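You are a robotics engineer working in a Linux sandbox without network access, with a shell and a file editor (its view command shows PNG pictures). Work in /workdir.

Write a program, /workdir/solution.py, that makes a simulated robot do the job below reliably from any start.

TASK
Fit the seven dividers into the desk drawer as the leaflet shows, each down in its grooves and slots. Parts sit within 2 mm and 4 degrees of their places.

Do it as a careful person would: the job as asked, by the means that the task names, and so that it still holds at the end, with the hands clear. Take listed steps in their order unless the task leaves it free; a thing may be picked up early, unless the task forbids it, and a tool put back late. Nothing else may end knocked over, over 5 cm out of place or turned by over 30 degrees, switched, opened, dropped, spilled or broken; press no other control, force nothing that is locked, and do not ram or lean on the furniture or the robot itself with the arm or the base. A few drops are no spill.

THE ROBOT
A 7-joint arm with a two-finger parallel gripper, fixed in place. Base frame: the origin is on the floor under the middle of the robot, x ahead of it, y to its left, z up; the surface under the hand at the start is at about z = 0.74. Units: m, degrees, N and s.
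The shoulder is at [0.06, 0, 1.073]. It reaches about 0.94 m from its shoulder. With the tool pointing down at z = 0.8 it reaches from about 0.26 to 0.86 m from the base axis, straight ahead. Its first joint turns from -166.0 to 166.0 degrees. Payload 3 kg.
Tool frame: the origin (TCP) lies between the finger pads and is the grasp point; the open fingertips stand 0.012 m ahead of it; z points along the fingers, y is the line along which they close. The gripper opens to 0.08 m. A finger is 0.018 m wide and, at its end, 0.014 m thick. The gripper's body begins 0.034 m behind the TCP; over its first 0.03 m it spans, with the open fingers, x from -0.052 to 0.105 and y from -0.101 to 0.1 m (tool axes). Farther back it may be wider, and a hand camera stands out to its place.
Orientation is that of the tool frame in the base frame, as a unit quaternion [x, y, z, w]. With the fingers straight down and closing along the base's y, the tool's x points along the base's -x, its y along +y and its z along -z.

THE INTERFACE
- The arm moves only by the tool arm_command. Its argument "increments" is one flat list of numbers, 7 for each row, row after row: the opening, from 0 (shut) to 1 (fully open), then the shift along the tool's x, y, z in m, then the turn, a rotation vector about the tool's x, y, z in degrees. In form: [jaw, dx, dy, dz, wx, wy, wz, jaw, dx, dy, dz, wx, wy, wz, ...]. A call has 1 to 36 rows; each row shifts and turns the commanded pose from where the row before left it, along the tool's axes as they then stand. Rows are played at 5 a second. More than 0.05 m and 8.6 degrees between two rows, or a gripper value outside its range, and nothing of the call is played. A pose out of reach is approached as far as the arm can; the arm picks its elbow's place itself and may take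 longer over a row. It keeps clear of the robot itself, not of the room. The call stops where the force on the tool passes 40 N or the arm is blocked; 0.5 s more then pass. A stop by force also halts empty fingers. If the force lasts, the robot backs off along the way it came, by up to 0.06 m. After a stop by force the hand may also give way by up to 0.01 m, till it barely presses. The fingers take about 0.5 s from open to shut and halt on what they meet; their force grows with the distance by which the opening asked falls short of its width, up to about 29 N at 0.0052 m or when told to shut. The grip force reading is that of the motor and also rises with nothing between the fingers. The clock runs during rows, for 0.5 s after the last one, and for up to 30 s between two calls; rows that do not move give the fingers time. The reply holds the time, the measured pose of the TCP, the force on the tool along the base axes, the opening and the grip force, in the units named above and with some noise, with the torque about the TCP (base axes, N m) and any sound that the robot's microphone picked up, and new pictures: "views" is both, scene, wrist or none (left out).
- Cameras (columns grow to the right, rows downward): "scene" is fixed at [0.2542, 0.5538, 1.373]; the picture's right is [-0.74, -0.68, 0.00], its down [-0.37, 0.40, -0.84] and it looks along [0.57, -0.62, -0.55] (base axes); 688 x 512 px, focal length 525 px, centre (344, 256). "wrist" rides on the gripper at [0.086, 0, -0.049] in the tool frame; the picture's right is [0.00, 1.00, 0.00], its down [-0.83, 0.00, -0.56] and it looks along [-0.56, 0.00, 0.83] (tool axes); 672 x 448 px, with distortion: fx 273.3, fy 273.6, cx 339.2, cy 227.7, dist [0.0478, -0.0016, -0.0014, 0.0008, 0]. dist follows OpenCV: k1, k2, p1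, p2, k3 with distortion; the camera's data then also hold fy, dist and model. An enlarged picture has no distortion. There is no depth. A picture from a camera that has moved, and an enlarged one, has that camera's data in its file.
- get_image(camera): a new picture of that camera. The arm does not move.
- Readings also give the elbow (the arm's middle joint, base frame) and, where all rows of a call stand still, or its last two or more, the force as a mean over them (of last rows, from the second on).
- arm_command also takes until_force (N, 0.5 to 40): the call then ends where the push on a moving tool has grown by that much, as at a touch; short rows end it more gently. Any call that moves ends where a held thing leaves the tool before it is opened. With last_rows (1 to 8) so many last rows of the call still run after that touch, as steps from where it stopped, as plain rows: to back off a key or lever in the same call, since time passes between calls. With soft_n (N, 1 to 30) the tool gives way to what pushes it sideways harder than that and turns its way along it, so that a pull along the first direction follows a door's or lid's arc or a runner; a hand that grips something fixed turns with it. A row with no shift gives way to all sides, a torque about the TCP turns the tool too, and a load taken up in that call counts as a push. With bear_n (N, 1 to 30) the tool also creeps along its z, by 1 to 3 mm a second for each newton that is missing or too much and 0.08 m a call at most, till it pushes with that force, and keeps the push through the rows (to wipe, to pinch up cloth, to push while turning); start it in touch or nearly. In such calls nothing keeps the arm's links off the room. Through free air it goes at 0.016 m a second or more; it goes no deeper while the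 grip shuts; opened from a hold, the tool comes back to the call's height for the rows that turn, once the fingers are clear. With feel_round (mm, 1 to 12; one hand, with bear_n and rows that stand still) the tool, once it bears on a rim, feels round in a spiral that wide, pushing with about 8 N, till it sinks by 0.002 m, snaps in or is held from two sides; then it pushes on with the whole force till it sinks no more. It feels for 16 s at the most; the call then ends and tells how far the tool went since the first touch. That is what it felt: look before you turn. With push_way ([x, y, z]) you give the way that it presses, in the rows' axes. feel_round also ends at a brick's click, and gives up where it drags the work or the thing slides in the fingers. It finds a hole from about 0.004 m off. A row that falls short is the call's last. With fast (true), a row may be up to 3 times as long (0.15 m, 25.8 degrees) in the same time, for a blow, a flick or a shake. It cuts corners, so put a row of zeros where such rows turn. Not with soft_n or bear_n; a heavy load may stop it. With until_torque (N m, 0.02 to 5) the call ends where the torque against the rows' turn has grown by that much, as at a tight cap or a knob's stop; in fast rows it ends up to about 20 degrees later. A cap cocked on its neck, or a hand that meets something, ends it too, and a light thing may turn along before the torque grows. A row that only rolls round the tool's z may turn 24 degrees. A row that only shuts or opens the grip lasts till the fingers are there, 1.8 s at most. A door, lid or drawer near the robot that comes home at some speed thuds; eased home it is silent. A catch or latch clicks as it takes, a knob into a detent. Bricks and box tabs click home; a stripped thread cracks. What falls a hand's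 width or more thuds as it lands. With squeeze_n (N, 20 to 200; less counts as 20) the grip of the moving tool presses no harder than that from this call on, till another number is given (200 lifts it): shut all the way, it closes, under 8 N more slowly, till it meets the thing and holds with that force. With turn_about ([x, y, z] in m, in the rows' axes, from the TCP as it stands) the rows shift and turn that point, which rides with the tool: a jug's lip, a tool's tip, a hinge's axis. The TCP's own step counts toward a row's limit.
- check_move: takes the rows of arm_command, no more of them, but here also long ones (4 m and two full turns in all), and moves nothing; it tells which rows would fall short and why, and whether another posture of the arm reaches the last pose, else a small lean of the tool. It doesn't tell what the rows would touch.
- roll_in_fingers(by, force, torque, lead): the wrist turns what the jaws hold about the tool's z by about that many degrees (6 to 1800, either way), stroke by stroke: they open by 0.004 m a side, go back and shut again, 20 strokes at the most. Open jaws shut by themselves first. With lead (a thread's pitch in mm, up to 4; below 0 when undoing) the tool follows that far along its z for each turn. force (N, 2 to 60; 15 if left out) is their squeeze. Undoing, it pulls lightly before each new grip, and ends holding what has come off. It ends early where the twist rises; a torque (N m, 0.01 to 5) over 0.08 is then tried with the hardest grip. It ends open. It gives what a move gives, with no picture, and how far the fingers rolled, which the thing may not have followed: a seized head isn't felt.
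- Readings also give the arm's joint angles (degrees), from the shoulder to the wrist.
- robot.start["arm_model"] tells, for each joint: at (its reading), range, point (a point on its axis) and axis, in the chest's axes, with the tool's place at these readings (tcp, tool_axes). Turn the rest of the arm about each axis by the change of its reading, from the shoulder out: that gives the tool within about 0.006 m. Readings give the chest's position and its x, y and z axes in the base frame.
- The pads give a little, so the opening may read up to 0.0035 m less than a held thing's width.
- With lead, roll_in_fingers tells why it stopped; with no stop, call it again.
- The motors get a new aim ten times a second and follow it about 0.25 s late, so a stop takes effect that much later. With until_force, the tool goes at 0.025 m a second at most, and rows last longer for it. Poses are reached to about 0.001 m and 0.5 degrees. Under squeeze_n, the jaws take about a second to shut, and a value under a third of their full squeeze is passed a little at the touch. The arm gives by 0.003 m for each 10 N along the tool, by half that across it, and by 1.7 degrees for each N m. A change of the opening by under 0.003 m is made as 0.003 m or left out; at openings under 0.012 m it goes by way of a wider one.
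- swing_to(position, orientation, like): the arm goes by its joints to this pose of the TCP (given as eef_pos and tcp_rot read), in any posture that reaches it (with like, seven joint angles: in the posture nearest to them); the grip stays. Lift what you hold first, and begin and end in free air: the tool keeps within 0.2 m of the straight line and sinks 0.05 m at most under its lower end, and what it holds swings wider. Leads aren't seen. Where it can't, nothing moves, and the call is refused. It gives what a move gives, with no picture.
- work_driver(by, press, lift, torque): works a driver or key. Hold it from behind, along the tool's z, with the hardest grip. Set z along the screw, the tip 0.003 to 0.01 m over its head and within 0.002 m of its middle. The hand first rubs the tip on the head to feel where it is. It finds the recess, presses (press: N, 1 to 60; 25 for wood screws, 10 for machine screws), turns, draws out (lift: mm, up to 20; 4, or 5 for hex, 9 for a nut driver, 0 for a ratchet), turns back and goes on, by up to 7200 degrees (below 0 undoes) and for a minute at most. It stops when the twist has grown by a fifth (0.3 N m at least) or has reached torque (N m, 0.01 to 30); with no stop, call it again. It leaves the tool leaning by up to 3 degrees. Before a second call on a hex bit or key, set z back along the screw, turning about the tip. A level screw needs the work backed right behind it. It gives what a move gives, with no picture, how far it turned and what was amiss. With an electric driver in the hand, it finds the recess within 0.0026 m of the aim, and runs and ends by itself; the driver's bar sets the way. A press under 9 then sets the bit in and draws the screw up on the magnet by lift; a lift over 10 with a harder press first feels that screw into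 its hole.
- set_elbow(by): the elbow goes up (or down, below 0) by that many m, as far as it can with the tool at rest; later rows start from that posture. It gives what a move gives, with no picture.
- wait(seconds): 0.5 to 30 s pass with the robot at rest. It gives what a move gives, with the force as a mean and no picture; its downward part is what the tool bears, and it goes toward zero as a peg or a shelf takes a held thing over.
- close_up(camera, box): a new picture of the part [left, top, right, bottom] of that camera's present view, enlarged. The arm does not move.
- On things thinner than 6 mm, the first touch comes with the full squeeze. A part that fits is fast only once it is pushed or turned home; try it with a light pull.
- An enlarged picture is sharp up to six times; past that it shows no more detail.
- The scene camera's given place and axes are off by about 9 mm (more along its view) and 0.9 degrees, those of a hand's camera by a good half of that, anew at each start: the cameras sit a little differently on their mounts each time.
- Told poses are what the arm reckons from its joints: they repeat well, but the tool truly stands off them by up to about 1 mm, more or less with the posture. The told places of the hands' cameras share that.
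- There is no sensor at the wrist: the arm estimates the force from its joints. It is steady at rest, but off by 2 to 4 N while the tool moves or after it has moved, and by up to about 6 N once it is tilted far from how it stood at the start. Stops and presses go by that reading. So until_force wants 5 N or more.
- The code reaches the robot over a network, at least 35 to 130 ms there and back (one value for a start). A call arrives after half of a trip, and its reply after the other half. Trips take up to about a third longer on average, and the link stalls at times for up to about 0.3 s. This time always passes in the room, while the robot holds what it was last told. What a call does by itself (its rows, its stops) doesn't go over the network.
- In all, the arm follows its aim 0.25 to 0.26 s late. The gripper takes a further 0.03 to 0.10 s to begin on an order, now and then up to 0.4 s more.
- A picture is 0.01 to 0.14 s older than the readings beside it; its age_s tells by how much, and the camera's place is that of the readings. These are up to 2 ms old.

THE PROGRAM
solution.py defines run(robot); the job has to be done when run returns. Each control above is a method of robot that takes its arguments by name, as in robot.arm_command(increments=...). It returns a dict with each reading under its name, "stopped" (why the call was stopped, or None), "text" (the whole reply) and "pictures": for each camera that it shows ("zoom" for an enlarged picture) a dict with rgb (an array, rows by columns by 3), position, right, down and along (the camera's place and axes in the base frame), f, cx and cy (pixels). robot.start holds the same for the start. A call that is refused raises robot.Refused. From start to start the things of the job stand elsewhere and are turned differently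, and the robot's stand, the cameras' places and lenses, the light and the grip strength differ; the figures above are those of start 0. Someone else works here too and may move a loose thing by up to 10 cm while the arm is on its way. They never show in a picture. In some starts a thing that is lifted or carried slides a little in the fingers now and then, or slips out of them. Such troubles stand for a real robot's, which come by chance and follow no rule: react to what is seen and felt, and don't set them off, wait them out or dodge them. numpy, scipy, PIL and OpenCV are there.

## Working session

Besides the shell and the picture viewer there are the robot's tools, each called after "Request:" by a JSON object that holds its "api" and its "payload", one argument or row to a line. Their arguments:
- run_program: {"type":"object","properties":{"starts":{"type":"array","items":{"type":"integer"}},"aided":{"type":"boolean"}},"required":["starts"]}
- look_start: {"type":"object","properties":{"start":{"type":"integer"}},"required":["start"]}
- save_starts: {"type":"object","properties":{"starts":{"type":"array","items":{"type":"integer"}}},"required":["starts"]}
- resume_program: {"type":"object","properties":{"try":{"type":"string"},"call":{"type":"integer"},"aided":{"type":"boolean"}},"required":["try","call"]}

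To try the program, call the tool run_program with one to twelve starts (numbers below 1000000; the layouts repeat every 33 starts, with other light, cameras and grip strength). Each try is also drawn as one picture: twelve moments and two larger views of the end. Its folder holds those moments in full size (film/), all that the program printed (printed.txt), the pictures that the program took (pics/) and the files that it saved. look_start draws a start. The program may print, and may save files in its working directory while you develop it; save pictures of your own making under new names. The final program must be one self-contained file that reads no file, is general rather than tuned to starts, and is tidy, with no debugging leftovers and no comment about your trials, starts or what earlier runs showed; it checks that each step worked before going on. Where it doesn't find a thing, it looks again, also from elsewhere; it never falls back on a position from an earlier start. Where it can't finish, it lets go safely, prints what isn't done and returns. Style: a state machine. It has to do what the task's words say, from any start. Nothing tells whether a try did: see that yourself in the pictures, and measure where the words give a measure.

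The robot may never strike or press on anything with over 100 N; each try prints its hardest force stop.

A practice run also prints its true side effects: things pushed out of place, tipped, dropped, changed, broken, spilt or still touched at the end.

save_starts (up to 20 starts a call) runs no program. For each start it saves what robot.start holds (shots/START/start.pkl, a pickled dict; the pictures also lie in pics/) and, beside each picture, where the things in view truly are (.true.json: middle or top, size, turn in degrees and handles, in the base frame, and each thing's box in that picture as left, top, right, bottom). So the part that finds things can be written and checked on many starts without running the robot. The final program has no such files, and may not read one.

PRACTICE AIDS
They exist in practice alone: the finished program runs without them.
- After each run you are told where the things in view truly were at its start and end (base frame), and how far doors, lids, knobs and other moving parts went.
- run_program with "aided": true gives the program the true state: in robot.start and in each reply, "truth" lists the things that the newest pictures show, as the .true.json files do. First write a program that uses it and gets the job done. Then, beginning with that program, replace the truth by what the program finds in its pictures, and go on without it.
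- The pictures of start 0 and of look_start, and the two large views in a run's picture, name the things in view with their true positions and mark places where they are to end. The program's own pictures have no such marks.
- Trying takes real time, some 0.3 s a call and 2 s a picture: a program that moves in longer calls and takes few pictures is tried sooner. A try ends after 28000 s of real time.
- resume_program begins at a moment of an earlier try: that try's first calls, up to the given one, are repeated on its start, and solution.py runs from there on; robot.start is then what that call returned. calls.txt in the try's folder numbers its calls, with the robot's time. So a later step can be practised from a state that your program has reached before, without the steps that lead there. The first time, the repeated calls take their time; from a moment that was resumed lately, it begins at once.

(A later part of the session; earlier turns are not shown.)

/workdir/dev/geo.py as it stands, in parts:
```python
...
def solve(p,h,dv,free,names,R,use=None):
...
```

View /tmp/m.png

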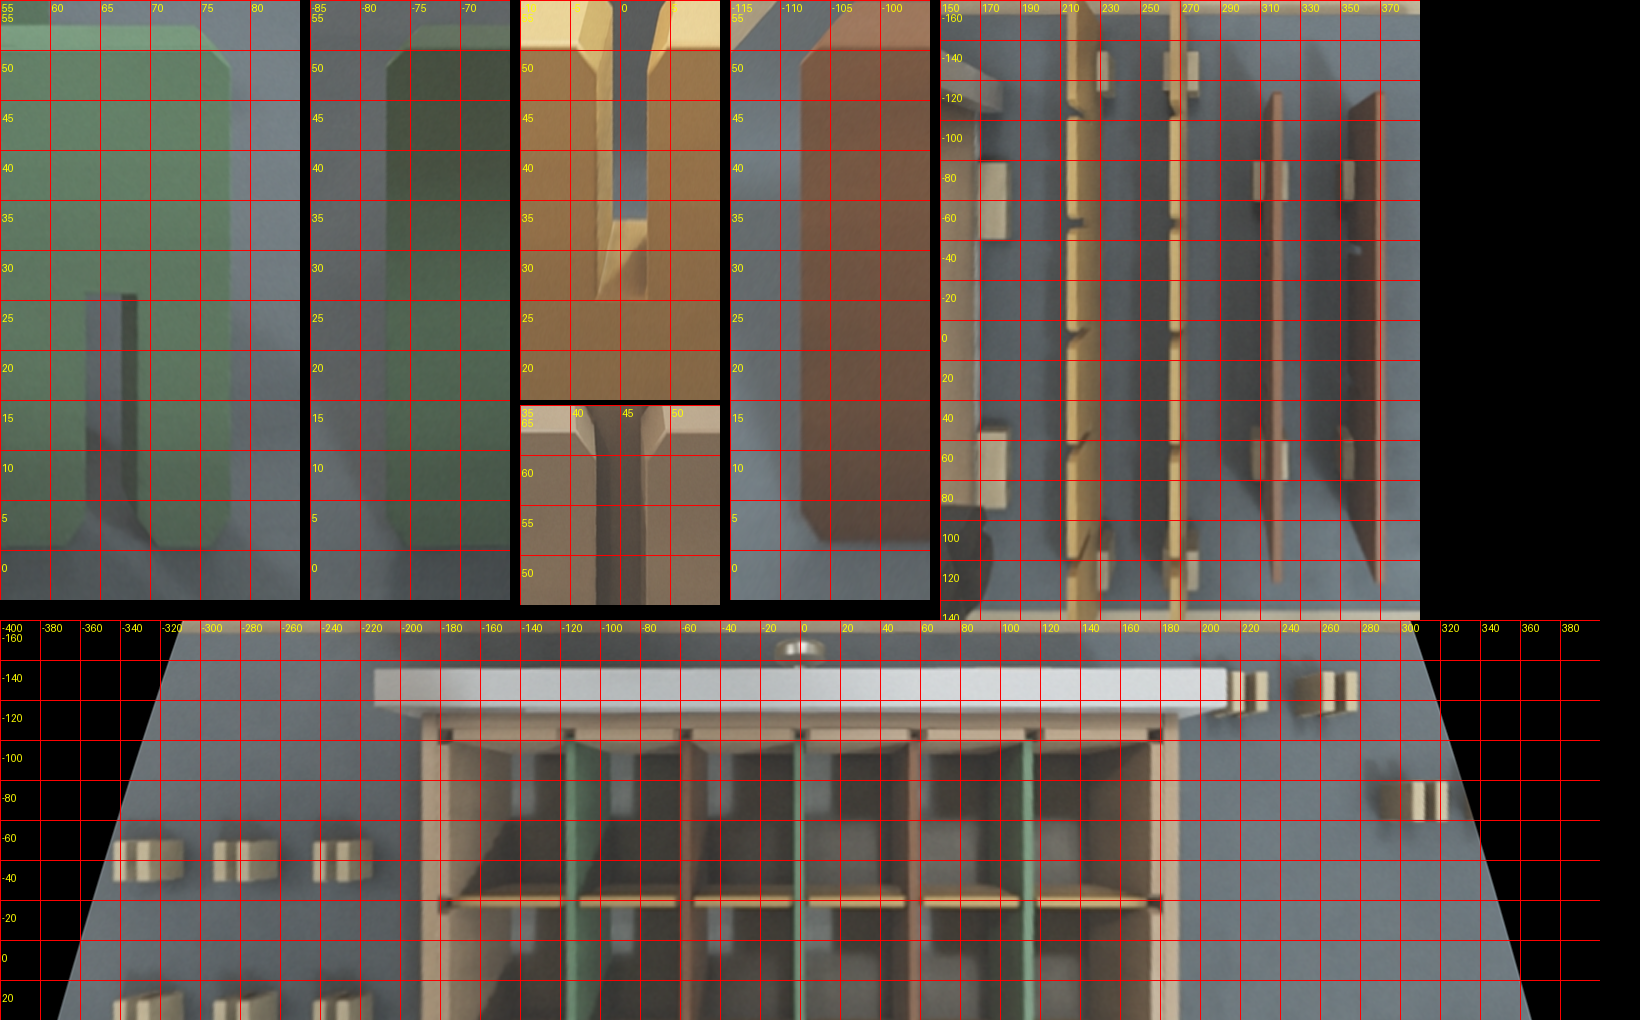

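```bash
cd /workdir; cat > dev/p1_model.py <<'E'
"""Fit the seven dividers into the desk drawer, as the leaflet shows.

The leaflet's order: the two long dividers (slots up) into the side grooves, the two cross
dividers (slots down) from front to back, then the three short ones from the front wall over
both long ones.

The kit is found by its colours and then measured by fitting the edges of a model of it to
the hand camera's pictures. The held divider and the drawer are measured in the same picture,
so that errors of the arm and of the camera's mount drop out of the alignment.

Lengths are in mm and angles in degrees; poses are 4 x 4 matrices.
"""
from collections import namedtuple
from itertools import product

import cv2
import numpy as np
from numpy.linalg import inv, norm
from scipy.optimize import least_squares
from scipy.spatial.transform import Rotation

RANDOM = np.random.default_rng(0)


# ---------------------------------------------------------------------------------- poses

def pose(at=(0, 0, 0), yaw=0, pitch=0, roll=0):
    matrix = np.eye(4)
    matrix[:3, :3] = Rotation.from_euler("ZYX", [yaw, pitch, roll], degrees=True).as_matrix()
    matrix[:3, 3] = at
    return matrix


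def motion(steps):
    """Poses from 6-vectors: a shift and a rotation vector."""
    steps = np.asarray(steps, float)
    flat = steps.reshape(-1, 6)
    poses = np.tile(np.eye(4), (len(flat), 1, 1))
    poses[:, :3, :3] = Rotation.from_rotvec(flat[:, 3:], degrees=True).as_matrix()
    poses[:, :3, 3] = flat[:, :3]
    return poses.reshape(steps.shape[:-1] + (4, 4))


def step_between(start, end):
    """The 6-vector that leads from one pose to another, in the axes of the first."""
    change = inv(start) @ end
    return np.r_[change[:3, 3], Rotation.from_matrix(change[:3, :3]).as_rotvec(degrees=True)]


def transform(poses, points):
    turns = np.swapaxes(poses[..., :3, :3], -1, -2)
    return np.asarray(points, float) @ turns + poses[..., None, :3, 3]


def raised(frame, height):
    return pose((0, 0, height)) @ frame


def heading(frame):
    return np.degrees(np.arctan2(frame[1, 0], frame[0, 0]))


def levelled(frame):
    return pose(frame[:3, 3], heading(frame))


# ---------------------------------------------------------------------- the model of the kit
# Drawer frame: the middle of its inside, on the board; x to the back, y to the left, z up.
# Divider frame: its middle; x along it, y through it, z up.

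BOARD_TOP = 755
WALL_TOP, PANEL_TOP, FLOOR_TOP, HOLDER_TOP = 62, 74, 6, 18
HALF_HEIGHT, HALF_THICK, HALF_SLOT = 25, 2, 2.5
LONG_GROOVES, CROSS_GROOVES, SHORT_GROOVES = (35, -35), (50, -50), (100, 0, -100)

Kind = namedtuple("Kind", "name half slots slots_up holder_blocks grips")
LONG = Kind("long", 153.5, (-100, -50, 0, 50, 100), True, 124, (0, -12, -25))
CROSS = Kind("cross", 108.5, (-35, 35), False, 70, (-54, -60, -66, -72, -78))
SHORT = Kind("short", 77.75, (-4.25, 65.75), False, 40, (-23, -29, -35, -41, -47))

SEAT = FLOOR_TOP + HALF_HEIGHT
PLACES = ([(LONG, pose((x, 0, SEAT), 90)) for x in LONG_GROOVES]
          + [(CROSS, pose((0, y, SEAT))) for y in CROSS_GROOVES]
          + [(SHORT, pose((-30.75, y, SEAT))) for y in SHORT_GROOVES])
HOLDERS = [(kind, pose((-10, y, HALF_HEIGHT)))
           for kind, ys in ((LONG, (225, 270)), (CROSS, (315, 360)), (SHORT, (-235, -285, -335)))
           for y in ys]

# Log brightness, log(red / green), log(green / blue).
COLOURS = {"table": (5.29, .07, .16), "board": (4.75, -.06, -.04), "block": (5.1, .08, .2),
           "white": (5.35, .01, .02), "wall": (5.1, .19, .2), "finger": (4.4, 0, 0),
           "long": (4.9, .25, .45), "cross": (4.5, .25, .13), "short": (4.74, -.17, .19)}


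class Body:
    """A rigid thing: boxes that hide and obstruct, and edges that can be measured."""

    def __init__(self, boxes, edges=(), spacing=3):
        self.pose = np.eye(4)
        self.boxes = np.sort(np.array([box[1:] for box in boxes], float), axis=2)
        self.colours = np.array([COLOURS[box[0]] for box in boxes])
        self.bounds = np.c_[self.boxes[..., 0].min(0), self.boxes[..., 1].max(0)][None]
        points, directions, numbers = [], [], []
        for number, (start, end) in enumerate(np.array(edges, float)):
            length = norm(end - start)
            count = max(3, int(length / spacing))
            points += list(start + np.outer((np.arange(count) + 1) / (count + 1), end - start))
            directions += [(end - start) / length] * count
            numbers += [number] * count
        self.points, self.directions = np.array(points), np.array(directions)
        self.edge_numbers = np.array(numbers)


def make_board():
    boxes = [("board", (-170, 150), (-400, 400), (-15, 0))]
    for (kind, holder), end, side in product(HOLDERS, (-1, 1), (-1, 1)):
        x, y = holder[0, 3] + end * kind.holder_blocks, holder[1, 3]
        boxes.append(("block", (x - 10, x + 10), (y + 3 * side, y + 9 * side), (0, HOLDER_TOP)))
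    for side, x in product((-1, 1), (-70, 66)):
        boxes.append(("block", (x - 20, x + 20), (163 * side, 178 * side), (0, 10)))
    return Body(boxes)


def make_drawer():
    boxes = [("white", (-105, 105), (-150, 150), (0, FLOOR_TOP)),
             ("white", (-133, -117), (-174, 174), (0, PANEL_TOP)),
             ("block", (-152, -133), (-12, 12), (25, 50))]
    edges = [((116.8, -150, WALL_TOP), (116.8, 150, WALL_TOP))]
    edges += [((x, -172, PANEL_TOP), (x, 172, PANEL_TOP)) for x in (-132.8, -117)]
    for side in (-1, 1):
        boxes += [("wall", (-117, 117), (150 * side, 162 * side), (0, WALL_TOP)),
                  ("wall", (105 * side, 117 * side), (-162, 162), (0, WALL_TOP))]
        edges += [((-105, 161.8 * side, WALL_TOP), (113, 161.8 * side, WALL_TOP)),
                  ((-132, 173.7 * side, PANEL_TOP), (-118, 173.7 * side, PANEL_TOP)),
                  ((-117, 173.7 * side, 4), (-117, 173.7 * side, PANEL_TOP - 2))]
    walls = [(pose((0, 150, 0)), 105, LONG_GROOVES), (pose((0, -150, 0)), 105, LONG_GROOVES),
             (pose((105, 0, 0), 90), 150, CROSS_GROOVES),
             (pose((-105, 0, 0), 90), 150, CROSS_GROOVES + SHORT_GROOVES)]
    for wall, half, grooves in walls:
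        cuts = [-half, *sorted(grooves), half]
        for (a, b), z in product(zip(cuts, cuts[1:]), (FLOOR_TOP, WALL_TOP)):
            edges.append(transform(wall, [(a + 5, 0, z), (b - 5, 0, z)]))
        for groove, side in product(grooves, (-HALF_SLOT, HALF_SLOT)):
            edges.append(transform(wall, [(groove + side, 0, FLOOR_TOP + 2),
                                          (groove + side, 0, WALL_TOP - 4)]))
    return Body(boxes, edges)


class Divider(Body):
    def __init__(self, kind, holder):
        self.kind, self.holder, self.place = kind, holder, None
        up = 1 if kind.slots_up else -1
        half, top, thick = kind.half, HALF_HEIGHT * up, (-HALF_THICK, HALF_THICK)
        at_slotted, at_plain = (2, 3) if kind.slots_up else (3, 2)
        outline = [(2 - half, -top), (-half, at_plain * up - top),
                   (-half, top - at_slotted * up), (2 - half, top)]
        for slot in kind.slots:
            left, right = slot - HALF_SLOT, slot + HALF_SLOT
            outline += [(left - 2, top), (left, top - 3 * up), (left, 0),
                        (right, 0), (right, top - 3 * up), (right + 2, top)]
        outline += [(-x, z) for x, z in outline[3::-1]]
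        edges = [((x, thick[0], z), (x, thick[1], z)) for x, z in outline]
        for (a, b), y in product(zip(outline, outline[1:] + outline[:1]), thick):
            if norm(np.subtract(a, b)) > 4:
                edges.append(((a[0], y, a[1]), (b[0], y, b[1])))
        boxes = [(kind.name, (2 - half, half - 2), thick, (-top, 0)),
                 (kind.name, (-half, half), thick, (3 * up - top, 0))]
        cuts = [-half - HALF_SLOT, *kind.slots, half + HALF_SLOT]
        for a, b in zip(cuts, cuts[1:]):
            a, b = a + HALF_SLOT, b - HALF_SLOT
            boxes += [(kind.name, (a + 2, b - 2), thick, (-up, top)),
                      (kind.name, (a, b), thick, (-up, top - 3 * up))]
        super().__init__(boxes, edges, spacing=2)


def make_fingers(opening):
    boxes = []
    for side in (-1, 1):
        inner = opening / 2 + .2
        boxes += [("finger", (-11, 11), (inner * side, (inner + 16) * side), (-9, 14)),
                  ("finger", (-13, 14), ((inner + 7) * side, (inner + 24) * side), (-22, -4)),
                  ("finger", (-13, 16), ((inner + 12) * side, (inner + 30) * side), (-60, -18))]
    return Body(boxes)


def first_hits(origin, rays, boxes, inset):
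    """For each ray and box, the multiple of the ray at which it enters the box."""
    rays = np.where(np.abs(rays) < 1e-9, 1e-9, rays)[:, None]
    low = (boxes[..., 0] + inset - origin) / rays
    high = (boxes[..., 1] - inset - origin) / rays
    enter, leave = np.minimum(low, high).max(2), np.maximum(low, high).min(2)
    return np.where((enter < leave) & (leave > 0), enter, np.inf)


def cast(origin, points, bodies, inset=.25):
    """The rays from origin through points: where each first meets a body, and its colour."""
    nearest, colours = np.full(len(points), np.inf), np.zeros((len(points), 3))
    for body in bodies:
        start = transform(inv(body.pose), [origin])[0]
        rays = transform(inv(body.pose), points) - start
        near = np.flatnonzero(first_hits(start, rays, body.bounds, inset)[:, 0] < nearest)
        hits = first_hits(start, rays[near], body.boxes, inset)
        closer = hits.min(1) < nearest[near]
        nearest[near[closer]] = hits.min(1)[closer]
        colours[near[closer]] = body.colours[hits.argmin(1)[closer]]
    return nearest, colours


E
cat > dev/p2_vision.py <<'E'
# ---------------------------------------------------------------------------------- seeing

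def camera_pose(picture):
    axes = np.c_[picture["right"], picture["down"], picture["along"]]
    frame = pose(1000 * np.asarray(picture["position"]))
    frame[:3, :3] = Rotation.from_matrix(axes).as_matrix()
    return frame


class View:
    """A picture with its camera; from the hand camera, also the tool and the fingers."""

    def __init__(self, picture, tool=None, opening=80):
        self.camera = camera_pose(picture)
        self.focal = np.array([picture["f"], picture.get("fy", picture["f"])])
        self.centre = np.array([picture["cx"], picture["cy"]])
        self.distortion = np.array(picture.get("dist", np.zeros(5)))
        self.rgb = np.asarray(picture["rgb"], np.float32)
        self.size = np.array(self.rgb.shape[1::-1])
        self.tone = cv2.GaussianBlur((self.rgb / 255) ** .7, (0, 0), .6)
        self.tool, self.fingers = tool, []
        if tool is not None:
            self.fingers = [make_fingers(opening)]
            self.fingers[0].pose = tool

    def project(self, points, margin=2):
        """The pixels of points in the base frame, and which of them are in the picture."""
        local = (points - self.camera[:3, 3]) @ self.camera[:3, :3]
        depth = np.maximum(local[..., 2], 1)
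        x, y = local[..., 0] / depth, local[..., 1] / depth
        k1, k2, p1, p2, _ = self.distortion
        r2 = np.minimum(x * x + y * y, 4)
        gain = 1 + r2 * (k1 + k2 * r2) + 2 * (p1 * y + p2 * x)
        pixels = np.stack([x * gain + p2 * r2, y * gain + p1 * r2], -1) * self.focal + self.centre
        inside = ((pixels > margin) & (pixels < self.size - 1 - margin)).all(-1)
        return pixels, inside & (local[..., 2] > 15) & (r2 < 4)

    def colours(self, blur):
        red, green, blue = np.log(cv2.GaussianBlur(self.rgb, (0, 0), blur) + 10).transpose(2, 0, 1)
        return np.dstack([(red + green + blue) / 3, red - green, green - blue])

    def free_pixels(self):
        """A mask of the pixels that the fingers leave free."""
        mask = np.ones(self.rgb.shape[:2], np.uint8)
        for fingers in self.fingers:
            for box in fingers.boxes:
                pixels, _ = self.project(transform(fingers.pose, list(product(*box))))
                cv2.fillConvexPoly(mask, cv2.convexHull(pixels.astype(np.int32)), 0)
        return mask.astype(bool)

    def read(self, image, points):
        """An image's values at points of the base frame, and which of them are in it."""
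        pixels, inside = self.project(points)
        column, row = np.moveaxis(np.clip(pixels + .5, 0, self.size - 1).astype(int), -1, 0)
        return image[row, column], inside


def climb(score, poses, spread, rounds, brood=24):
    """Improves each pose by random steps in its own axes; returns them, the best first."""
    index = np.arange(len(poses))
    for scale in np.geomspace(1, .1, rounds):
        steps = RANDOM.normal(size=(len(poses), brood, 6)) * spread * scale
        steps[:, 0] = 0
        trials = poses[:, None] @ motion(steps)
        scores = score(trials.reshape(-1, 4, 4)).reshape(len(poses), brood)
        poses, best = trials[index, scores.argmax(1)], scores.max(1)
    order = np.argsort(-best)
    return poses[order], best[order]


def colour_matcher(views, bodies, frame, eyes, pitch):
    """A score for poses of the kit: how well its colours, as seen from eyes, match the views."""
    weights, parts = np.array([.4, 1.5, 1], np.float32), []
    grid = np.array(list(product(np.arange(-215, 200, pitch), np.arange(-440, 441, pitch), [-15])))
    grid = transform(frame, grid + RANDOM.uniform(-.4, .4, grid.shape) * (pitch, pitch, 0))
    for view, eye in zip(views, eyes):
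        reach, expected = cast(eye, grid, bodies, inset=0)
        expected[np.isinf(reach)] = COLOURS["table"]
        points = transform(inv(frame), eye + (grid - eye) * np.minimum(reach, 1)[:, None])
        blur = .25 * pitch * view.focal[0] / norm(view.camera[:3, 3] - frame[:3, 3])
        image = np.dstack([view.colours(max(blur, 1)) * weights, view.free_pixels()])
        parts.append((view, image, points, expected * weights))

    def score(poses):
        total = weight = 0
        for view, image, points, expected in parts:
            values, inside = view.read(image, transform(poses, points))
            used = (inside * values[..., 3])[..., None]
            count = used.sum(1, keepdims=True) + 1e-6
            a, b = [used * (x - (used * x).sum(1, keepdims=True) / count)
                    for x in (values[..., :3], expected)]
            match = (a * b).sum((1, 2)) / np.sqrt((a * a).sum((1, 2)) * (b * b).sum((1, 2)) + 1e-6)
            share = count[:, 0, 0] / len(points)
            total, weight = total + match * share, weight + share
        return total / (weight + .25)
    return score


def search_kit(views, bodies, frame):
    """The pose of the kit by its colours, anywhere within reach, and the match (up to 1)."""
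    above = transform(frame, [(-300, 0, 700)] * len(views))
    score = colour_matcher(views, bodies, frame, above, 48)
    radius, bearing, turn = np.array(list(product(
        np.arange(400, 901, 45), np.radians(np.arange(-130, 131, 4)), np.arange(-72, 73, 12)))).T
    poses = motion(np.c_[radius * np.cos(bearing), radius * np.sin(bearing), BOARD_TOP + 0 * turn,
                         0 * turn, 0 * turn, np.degrees(bearing) + turn])
    scores = np.concatenate([score(part) for part in np.array_split(poses, 10)])
    poses, _ = climb(score, poses[np.argsort(-scores)[:40]], (25, 25, 0, 0, 0, 6), 6)
    distinct = []
    for candidate in poses:
        if all(norm(step_between(other, candidate) / (60, 60, 1, 1, 1, 12)) > 1
               for other in distinct):
            distinct.append(candidate)
    return max((match_kit(views, bodies, frame, start) for start in distinct[:4]),
               key=lambda result: result[1])


def match_kit(views, bodies, frame, start):
    """Refines a pose of the kit by its colours; the bodies stand as they do at frame."""
    for pitch, spread in ((20, (20, 20, 0, 0, 0, 4)), (12, (6, 6, 0, 0, 0, 1))):
        eyes = transform(frame @ inv(start), [view.camera[:3, 3] for view in views])
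        score = colour_matcher(views, bodies, frame, eyes, pitch)
        (start,), (match,) = climb(score, start[None], spread, 10, brood=30)
    return start, match


Fit = namedtuple("Fit", "pose support score slack")
Samples = namedtuple("Samples", "slopes weights peaks strengths")
PROFILE_STEP = .5


def sample_edges(body, frame, pivot, view, others, reach):
    """For each visible edge point of the body, the picture's edges across it."""
    points = transform(frame, body.points)
    pixels, inside = view.project(points, margin=3)
    along = view.project(points + .1 * body.directions @ frame[:3, :3].T)[0] - pixels
    eye = view.camera[:3, 3]
    stretch = norm(along, axis=1) * norm(points - eye, axis=1) / (.1 * view.focal[0])
    chosen = np.flatnonzero(inside & (stretch > .2))
    kept, body.pose = body.pose, frame
    chosen = chosen[cast(eye, points[chosen], [body, *others, *view.fingers])[0] > 1]
    body.pose = kept
    if not len(chosen):
        return None
    pixels, along = pixels[chosen], along[chosen] / norm(along[chosen], axis=1)[:, None]
    across = along[:, ::-1] * (1, -1)
    nudged = frame @ pivot @ motion(.01 * np.eye(6)) @ inv(pivot)
    slopes = ((view.project(transform(nudged, body.points[chosen]))[0] - pixels) * across).sum(2).T

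    offsets = np.arange(-reach - 1, reach + 1.01, PROFILE_STEP)
    profile = 0
    for side in (-1, 0, 1):
        spots = (pixels + side * along)[:, None] + offsets[:, None] * across[:, None]
        profile = profile + cv2.remap(view.tone, spots.astype(np.float32), None, cv2.INTER_CUBIC,
                                      borderMode=cv2.BORDER_REPLICATE) / 3
    gradient = norm(profile[:, 2:] - profile[:, :-2], axis=2)
    before, here, after = gradient[:, :-2], gradient[:, 1:-1], gradient[:, 2:]
    offsets = offsets[2:-2]
    exact = offsets + PROFILE_STEP * .5 * (before - after) / np.minimum(before - 2 * here + after,
                                                                        -1e-9)
    is_peak = (here > before) & (here >= after) & (here > .012)
    is_peak &= here > .3 * cv2.dilate(here, np.ones((1, 11), np.uint8))
    columns = np.arange(len(offsets))
    left = np.maximum.accumulate(np.where(is_peak, columns, -999), axis=1)
    right = np.minimum.accumulate(np.where(is_peak, columns, 999)[:, ::-1], axis=1)[:, ::-1]
    closest = np.clip(np.where(columns - left <= right - columns, left, right), 0, columns[-1])
    strengths = np.where(is_peak, np.minimum(here / .04, 1), 0)

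    # The points of one edge share its bias, so that a long edge counts less than their number.
    numbers = body.edge_numbers[chosen]
    weights = 1 / (.09 + .006 * np.bincount(numbers)[numbers])
    return Samples(slopes / .01, weights,
                   np.take_along_axis(np.where(is_peak, exact, 99), closest, 1),
                   np.take_along_axis(strengths, closest, 1))


def fit_edges(body, views, others, spread, start=None, pivot=(0, 0, 0), tries=60):
    """Fits the body's edges to the views, within spread (body axes, about pivot) of start.

    The support is the share of the visible edges that the pictures confirm, the score their
    amount, and the slack the uncertainty that is left along each axis.
    """
    start = body.pose if start is None else start
    pivot, spread = pose(pivot), np.maximum(spread, 1e-3)
    prior, total = np.diag(spread ** -2.), np.zeros(6)
    stages = [(20, tries, (4, 3, 2, 1.5, 1, .7, .7))] * (tries > 0)
    for reach, count, widths in stages + [(4, 1, (1, .7, .7)), (3, 1, (.7, .5, .5))]:
        frame = start @ pivot @ motion(total) @ inv(pivot)
        found = [sample_edges(body, frame, pivot, view, others, reach) for view in views]
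        found = [samples for samples in found if samples is not None]
        if not found:
            return Fit(start, 0, 0, spread)
        slopes, weights, peaks, strengths = map(np.concatenate, zip(*found))
        squares = (slopes[:, :, None] * slopes[:, None]).reshape(-1, 36)
        steps = RANDOM.normal(size=(count, 6)) * spread * RANDOM.uniform(.3, 1.3, (count, 1))
        steps[0] = 0
        rows = np.arange(len(slopes))
        for width in widths:
            shifts = steps @ slopes.T
            columns = (np.clip(shifts + reach, 0, 2 * reach) / PROFILE_STEP + .5).astype(int)
            errors = peaks[rows, columns] - shifts
            pull = weights * strengths[rows, columns]
            scores = (pull * np.exp(-errors ** 2)).sum(1)
            pull = pull / (1 + (errors / width) ** 2) ** 2
            stiffness = (pull @ squares).reshape(-1, 6, 6) + prior
            force = (pull * errors) @ slopes - (steps + total) @ prior
            steps += np.linalg.solve(stiffness, force[..., None])[..., 0]
        best = np.argmax(scores - 2 * (((steps + total) / spread) ** 2).sum(1))
        total = total + steps[best]
    return Fit(start @ pivot @ motion(total) @ inv(pivot), scores[best] / weights.sum(),
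               scores[best], np.sqrt(np.diag(inv(stiffness[best]))))


def solve_mount(sightings, mount, drawer):
    """The camera's pose on the tool and the drawer's pose, from (tool, drawer in camera) pairs."""
    def residuals(x):
        new_mount, new_drawer = mount @ motion(x[:6]), drawer @ motion(x[6:])
        errors = [step_between(new_drawer, tool @ new_mount @ seen) / (.5, .5, .5, .1, .1, .1)
                  for tool, seen in sightings]
        return np.concatenate(errors + [x[:6] / (4, 4, 4, .5, .5, .5), new_drawer[2, :2] / 1e-3,
                                        [(new_drawer[2, 3] - BOARD_TOP) / 2]])
    x = least_squares(residuals, np.zeros(12), loss="soft_l1", f_scale=2).x
    return mount @ motion(x[:6]), drawer @ motion(x[6:])


E
cat > dev/t_coarse.py <<'E'
import pickle,json,time,sys
exec(open('dev/p1_model.py').read()+open('dev/p2_vision.py').read())
np.set_printoptions(precision=2,suppress=True,linewidth=200)
bodies=[make_board(),make_drawer()]+[Divider(*h) for h in HOLDERS]
F=pose((700,0,755))
for b in bodies: b.pose=F@getattr(b,'holder',np.eye(4))
Ms=[]
for s in range(36):
    d=pickle.load(open(f'shots/{s}/start.pkl','rb')); t=json.load(open(f'shots/{s}/pics/000_scene.true.json'))['things']
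    L=[x for x in t if x['name']=='long divider'][0]
    T=pose(np.array(L['centre'])*1000,L['yaw'])@inv(HOLDERS[0][1])
    tool=pose(np.array(d['eef_pos'])*1000); tool[:3,:3]=Rotation.from_quat(d['tcp_rot']).as_matrix()
    views=[View(d['pictures']['scene']),View(d['pictures']['wrist'],tool)]
    Ms.append(step_between(np.eye(4),inv(tool)@views[1].camera))
    t0=time.time(); P,m=search_kit(views,bodies,F)
    print(s,step_between(T,P)[[0,1,5]],round(m,2),round(time.time()-t0,1),end=' | ' if s%2==0 else '\n',flush=True)
print(np.mean(Ms,0),np.std(Ms,0))
E
python3 dev/t_coarse.py
```

```text
0 [ 3.6  -4.29 -0.01] 0.56 2.7 | 1 [-1.41 -4.98  0.8 ] 0.61 2.7
2 [14.   -6.81 -0.2 ] 0.67 2.7 | 3 [11.7   2.81  0.64] 0.65 2.6
4 [10.41 -0.7   0.  ] 0.69 2.8 | 5 [11.   -6.02  0.02] 0.52 2.0
6 [22.56 -7.31 -0.27] 0.62 2.8 | 7 [ 2.31  8.85 -0.91] 0.72 1.7
8 [ 5.51 -3.   -0.24] 0.73 3.0 | 9 [-18.95  -4.06   0.36] 0.72 2.4
10 [13.31 21.07 -0.17] 0.67 1.6 | 11 [19.77 -1.62 -1.44] 0.57 2.9
12 [ -8.53 -14.71  -0.58] 0.61 2.7 | 13 [-5.43 -3.49  0.92] 0.71 2.8
14 [-7.57  3.1  -0.02] 0.64 2.3 | 15 [8.84 3.99 0.84] 0.69 2.7
16 [ 2.05 19.05  0.64] 0.56 2.7 | 17 [ 9.11  5.57 -0.92] 0.63 2.7
18 [ 38.03 -35.27  -1.  ] 0.6 2.5 | 19 [ 5.39 10.09  0.36] 0.7 2.5
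20 [9.63 0.72 0.3 ] 0.74 2.8 | 21 [-3.4   6.36 -0.4 ] 0.61 2.7
22 [ 15.33 -12.06   0.05] 0.67 2.7 | 23 [-0.82 -1.71 -0.33] 0.73 2.8
24 [ 7.76 -0.08 -0.3 ] 0.52 2.7 | 25 [23.82 -9.38 -0.91] 0.68 1.9
26 [25.43 -0.61 -2.76] 0.63 2.6 | 27 [ 6.06  1.17 -0.91] 0.72 1.9
28 [0.34 4.28 0.95] 0.7 2.7 | 29 [-11.29   2.24   1.1 ] 0.67 2.8
30 [-17.79  10.57   0.29] 0.58 2.7 | 31 [-3.91  3.77  0.06] 0.68 2.8
32 [  7.81 -53.98   0.36] 0.6 2.9 | 33 [ 7.85 -7.51  0.97] 0.66 2.9
34 [17.75 12.22 -0.19] 0.56 2.8 | 35 [ 11.04 -29.71  -0.52] 0.53 2.6
[ 85.91   0.12 -49.11 -26.79 -26.8   87.08] [0.61 0.5  0.2  0.05 0.06 0.06]
```

```bash
cd /workdir; ls; ls dev runs; cat dev/p1_model.py
```

```text
dev
pics
runs
shots
solution.py
start0
dev:
explore_head.py
geo.pkl
geo.py
p1_model.py
p2_vision.py
t_coarse.py
tri.py

runs:
003_start3
004_start7
005_start3
006_start3
007_start0
007_start1
007_start2
007_start4
007_start5
007_start8
008_start1
008_start4
009_start1
009_start4
"""Fit the seven dividers into the desk drawer, as the leaflet shows.

The leaflet's order: the two long dividers (slots up) into the side grooves, the two cross
dividers (slots down) from front to back, then the three short ones from the front wall over
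both long ones.

The kit is found by its colours and then measured by fitting the edges of a model of it to
the hand camera's pictures. The held divider and the drawer are measured in the same picture,
so that errors of the arm and of the camera's mount drop out of the alignment.

Lengths are in mm and angles in degrees; poses are 4 x 4 matrices.
"""
from collections import namedtuple
from itertools import product

import cv2
import numpy as np
from numpy.linalg import inv, norm
from scipy.optimize import least_squares
from scipy.spatial.transform import Rotation

RANDOM = np.random.default_rng(0)


# ---------------------------------------------------------------------------------- poses

def pose(at=(0, 0, 0), yaw=0, pitch=0, roll=0):
    matrix = np.eye(4)
    matrix[:3, :3] = Rotation.from_euler("ZYX", [yaw, pitch, roll], degrees=True).as_matrix()
    matrix[:3, 3] = at
    return matrix


def motion(steps):
    """Poses from 6-vectors: a shift and a rotation vector."""
    steps = np.asarray(steps, float)
    flat = steps.reshape(-1, 6)
    poses = np.tile(np.eye(4), (len(flat), 1, 1))
    poses[:, :3, :3] = Rotation.from_rotvec(flat[:, 3:], degrees=True).as_matrix()
    poses[:, :3, 3] = flat[:, :3]
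    return poses.reshape(steps.shape[:-1] + (4, 4))


def step_between(start, end):
    """The 6-vector that leads from one pose to another, in the axes of the first."""
    change = inv(start) @ end
    return np.r_[change[:3, 3], Rotation.from_matrix(change[:3, :3]).as_rotvec(degrees=True)]


def transform(poses, points):
    turns = np.swapaxes(poses[..., :3, :3], -1, -2)
    return np.asarray(points, float) @ turns + poses[..., None, :3, 3]


def raised(frame, height):
    return pose((0, 0, height)) @ frame


def heading(frame):
    return np.degrees(np.arctan2(frame[1, 0], frame[0, 0]))


def levelled(frame):
    return pose(frame[:3, 3], heading(frame))


# ---------------------------------------------------------------------- the model of the kit
# Drawer frame: the middle of its inside, on the board; x to the back, y to the left, z up.
# Divider frame: its middle; x along it, y through it, z up.

BOARD_TOP = 755
WALL_TOP, PANEL_TOP, FLOOR_TOP, HOLDER_TOP = 62, 74, 6, 18
HALF_HEIGHT, HALF_THICK, HALF_SLOT = 25, 2, 2.5
LONG_GROOVES, CROSS_GROOVES, SHORT_GROOVES = (35, -35), (50, -50), (100, 0, -100)

Kind = namedtuple("Kind", "name half slots slots_up holder_blocks grips")
LONG = Kind("long", 153.5, (-100, -50, 0, 50, 100), True, 124, (0, -12, -25))
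CROSS = Kind("cross", 108.5, (-35, 35), False, 70, (-54, -60, -66, -72, -78))
SHORT = Kind("short", 77.75, (-4.25, 65.75), False, 40, (-23, -29, -35, -41, -47))

SEAT = FLOOR_TOP + HALF_HEIGHT
PLACES = ([(LONG, pose((x, 0, SEAT), 90)) for x in LONG_GROOVES]
          + [(CROSS, pose((0, y, SEAT))) for y in CROSS_GROOVES]
          + [(SHORT, pose((-30.75, y, SEAT))) for y in SHORT_GROOVES])
HOLDERS = [(kind, pose((-10, y, HALF_HEIGHT)))
           for kind, ys in ((LONG, (225, 270)), (CROSS, (315, 360)), (SHORT, (-235, -285, -335)))
           for y in ys]

# Log brightness, log(red / green), log(green / blue).
COLOURS = {"table": (5.29, .07, .16), "board": (4.75, -.06, -.04), "block": (5.1, .08, .2),
           "white": (5.35, .01, .02), "wall": (5.1, .19, .2), "finger": (4.4, 0, 0),
           "long": (4.9, .25, .45), "cross": (4.5, .25, .13), "short": (4.74, -.17, .19)}


class Body:
    """A rigid thing: boxes that hide and obstruct, and edges that can be measured."""

    def __init__(self, boxes, edges=(), spacing=3):
        self.pose = np.eye(4)
        self.boxes = np.sort(np.array([box[1:] for box in boxes], float), axis=2)
        self.colours = np.array([COLOURS[box[0]] for box in boxes])
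        self.bounds = np.c_[self.boxes[..., 0].min(0), self.boxes[..., 1].max(0)][None]
        points, directions, numbers = [], [], []
        for number, (start, end) in enumerate(np.array(edges, float)):
            length = norm(end - start)
            count = max(3, int(length / spacing))
            points += list(start + np.outer((np.arange(count) + 1) / (count + 1), end - start))
            directions += [(end - start) / length] * count
            numbers += [number] * count
        self.points, self.directions = np.array(points), np.array(directions)
        self.edge_numbers = np.array(numbers)


def make_board():
    boxes = [("board", (-170, 150), (-400, 400), (-15, 0))]
    for (kind, holder), end, side in product(HOLDERS, (-1, 1), (-1, 1)):
        x, y = holder[0, 3] + end * kind.holder_blocks, holder[1, 3]
        boxes.append(("block", (x - 10, x + 10), (y + 3 * side, y + 9 * side), (0, HOLDER_TOP)))
    for side, x in product((-1, 1), (-70, 66)):
        boxes.append(("block", (x - 20, x + 20), (163 * side, 178 * side), (0, 10)))
    return Body(boxes)


def make_drawer():
    boxes = [("white", (-105, 105), (-150, 150), (0, FLOOR_TOP)),
             ("white", (-133, -117), (-174, 174), (0, PANEL_TOP)),
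             ("block", (-152, -133), (-12, 12), (25, 50))]
    edges = [((116.8, -150, WALL_TOP), (116.8, 150, WALL_TOP))]
    edges += [((x, -172, PANEL_TOP), (x, 172, PANEL_TOP)) for x in (-132.8, -117)]
    for side in (-1, 1):
        boxes += [("wall", (-117, 117), (150 * side, 162 * side), (0, WALL_TOP)),
                  ("wall", (105 * side, 117 * side), (-162, 162), (0, WALL_TOP))]
        edges += [((-105, 161.8 * side, WALL_TOP), (113, 161.8 * side, WALL_TOP)),
                  ((-132, 173.7 * side, PANEL_TOP), (-118, 173.7 * side, PANEL_TOP)),
                  ((-117, 173.7 * side, 4), (-117, 173.7 * side, PANEL_TOP - 2))]
    walls = [(pose((0, 150, 0)), 105, LONG_GROOVES), (pose((0, -150, 0)), 105, LONG_GROOVES),
             (pose((105, 0, 0), 90), 150, CROSS_GROOVES),
             (pose((-105, 0, 0), 90), 150, CROSS_GROOVES + SHORT_GROOVES)]
    for wall, half, grooves in walls:
        cuts = [-half, *sorted(grooves), half]
        for (a, b), z in product(zip(cuts, cuts[1:]), (FLOOR_TOP, WALL_TOP)):
            edges.append(transform(wall, [(a + 5, 0, z), (b - 5, 0, z)]))
        for groove, side in product(grooves, (-HALF_SLOT, HALF_SLOT)):
            edges.append(transform(wall, [(groove + side, 0, FLOOR_TOP + 2),
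                                          (groove + side, 0, WALL_TOP - 4)]))
    return Body(boxes, edges)


class Divider(Body):
    def __init__(self, kind, holder):
        self.kind, self.holder, self.place = kind, holder, None
        up = 1 if kind.slots_up else -1
        half, top, thick = kind.half, HALF_HEIGHT * up, (-HALF_THICK, HALF_THICK)
        at_slotted, at_plain = (2, 3) if kind.slots_up else (3, 2)
        outline = [(2 - half, -top), (-half, at_plain * up - top),
                   (-half, top - at_slotted * up), (2 - half, top)]
        for slot in kind.slots:
            left, right = slot - HALF_SLOT, slot + HALF_SLOT
            outline += [(left - 2, top), (left, top - 3 * up), (left, 0),
                        (right, 0), (right, top - 3 * up), (right + 2, top)]
        outline += [(-x, z) for x, z in outline[3::-1]]
        edges = [((x, thick[0], z), (x, thick[1], z)) for x, z in outline]
        for (a, b), y in product(zip(outline, outline[1:] + outline[:1]), thick):
            if norm(np.subtract(a, b)) > 4:
                edges.append(((a[0], y, a[1]), (b[0], y, b[1])))
        boxes = [(kind.name, (2 - half, half - 2), thick, (-top, 0)),
                 (kind.name, (-half, half), thick, (3 * up - top, 0))]
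        cuts = [-half - HALF_SLOT, *kind.slots, half + HALF_SLOT]
        for a, b in zip(cuts, cuts[1:]):
            a, b = a + HALF_SLOT, b - HALF_SLOT
            boxes += [(kind.name, (a + 2, b - 2), thick, (-up, top)),
                      (kind.name, (a, b), thick, (-up, top - 3 * up))]
        super().__init__(boxes, edges, spacing=2)


def make_fingers(opening):
    boxes = []
    for side in (-1, 1):
        inner = opening / 2 + .2
        boxes += [("finger", (-11, 11), (inner * side, (inner + 16) * side), (-9, 14)),
                  ("finger", (-13, 14), ((inner + 7) * side, (inner + 24) * side), (-22, -4)),
                  ("finger", (-13, 16), ((inner + 12) * side, (inner + 30) * side), (-60, -18))]
    return Body(boxes)


def first_hits(origin, rays, boxes, inset):
    """For each ray and box, the multiple of the ray at which it enters the box."""
    rays = np.where(np.abs(rays) < 1e-9, 1e-9, rays)[:, None]
    low = (boxes[..., 0] + inset - origin) / rays
    high = (boxes[..., 1] - inset - origin) / rays
    enter, leave = np.minimum(low, high).max(2), np.maximum(low, high).min(2)
    return np.where((enter < leave) & (leave > 0), enter, np.inf)


def cast(origin, points, bodies, inset=.25):
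    """The rays from origin through points: where each first meets a body, and its colour."""
    nearest, colours = np.full(len(points), np.inf), np.zeros((len(points), 3))
    for body in bodies:
        start = transform(inv(body.pose), [origin])[0]
        rays = transform(inv(body.pose), points) - start
        near = np.flatnonzero(first_hits(start, rays, body.bounds, inset)[:, 0] < nearest)
        hits = first_hits(start, rays[near], body.boxes, inset)
        closer = hits.min(1) < nearest[near]
        nearest[near[closer]] = hits.min(1)[closer]
        colours[near[closer]] = body.colours[hits.argmin(1)[closer]]
    return nearest, colours
```

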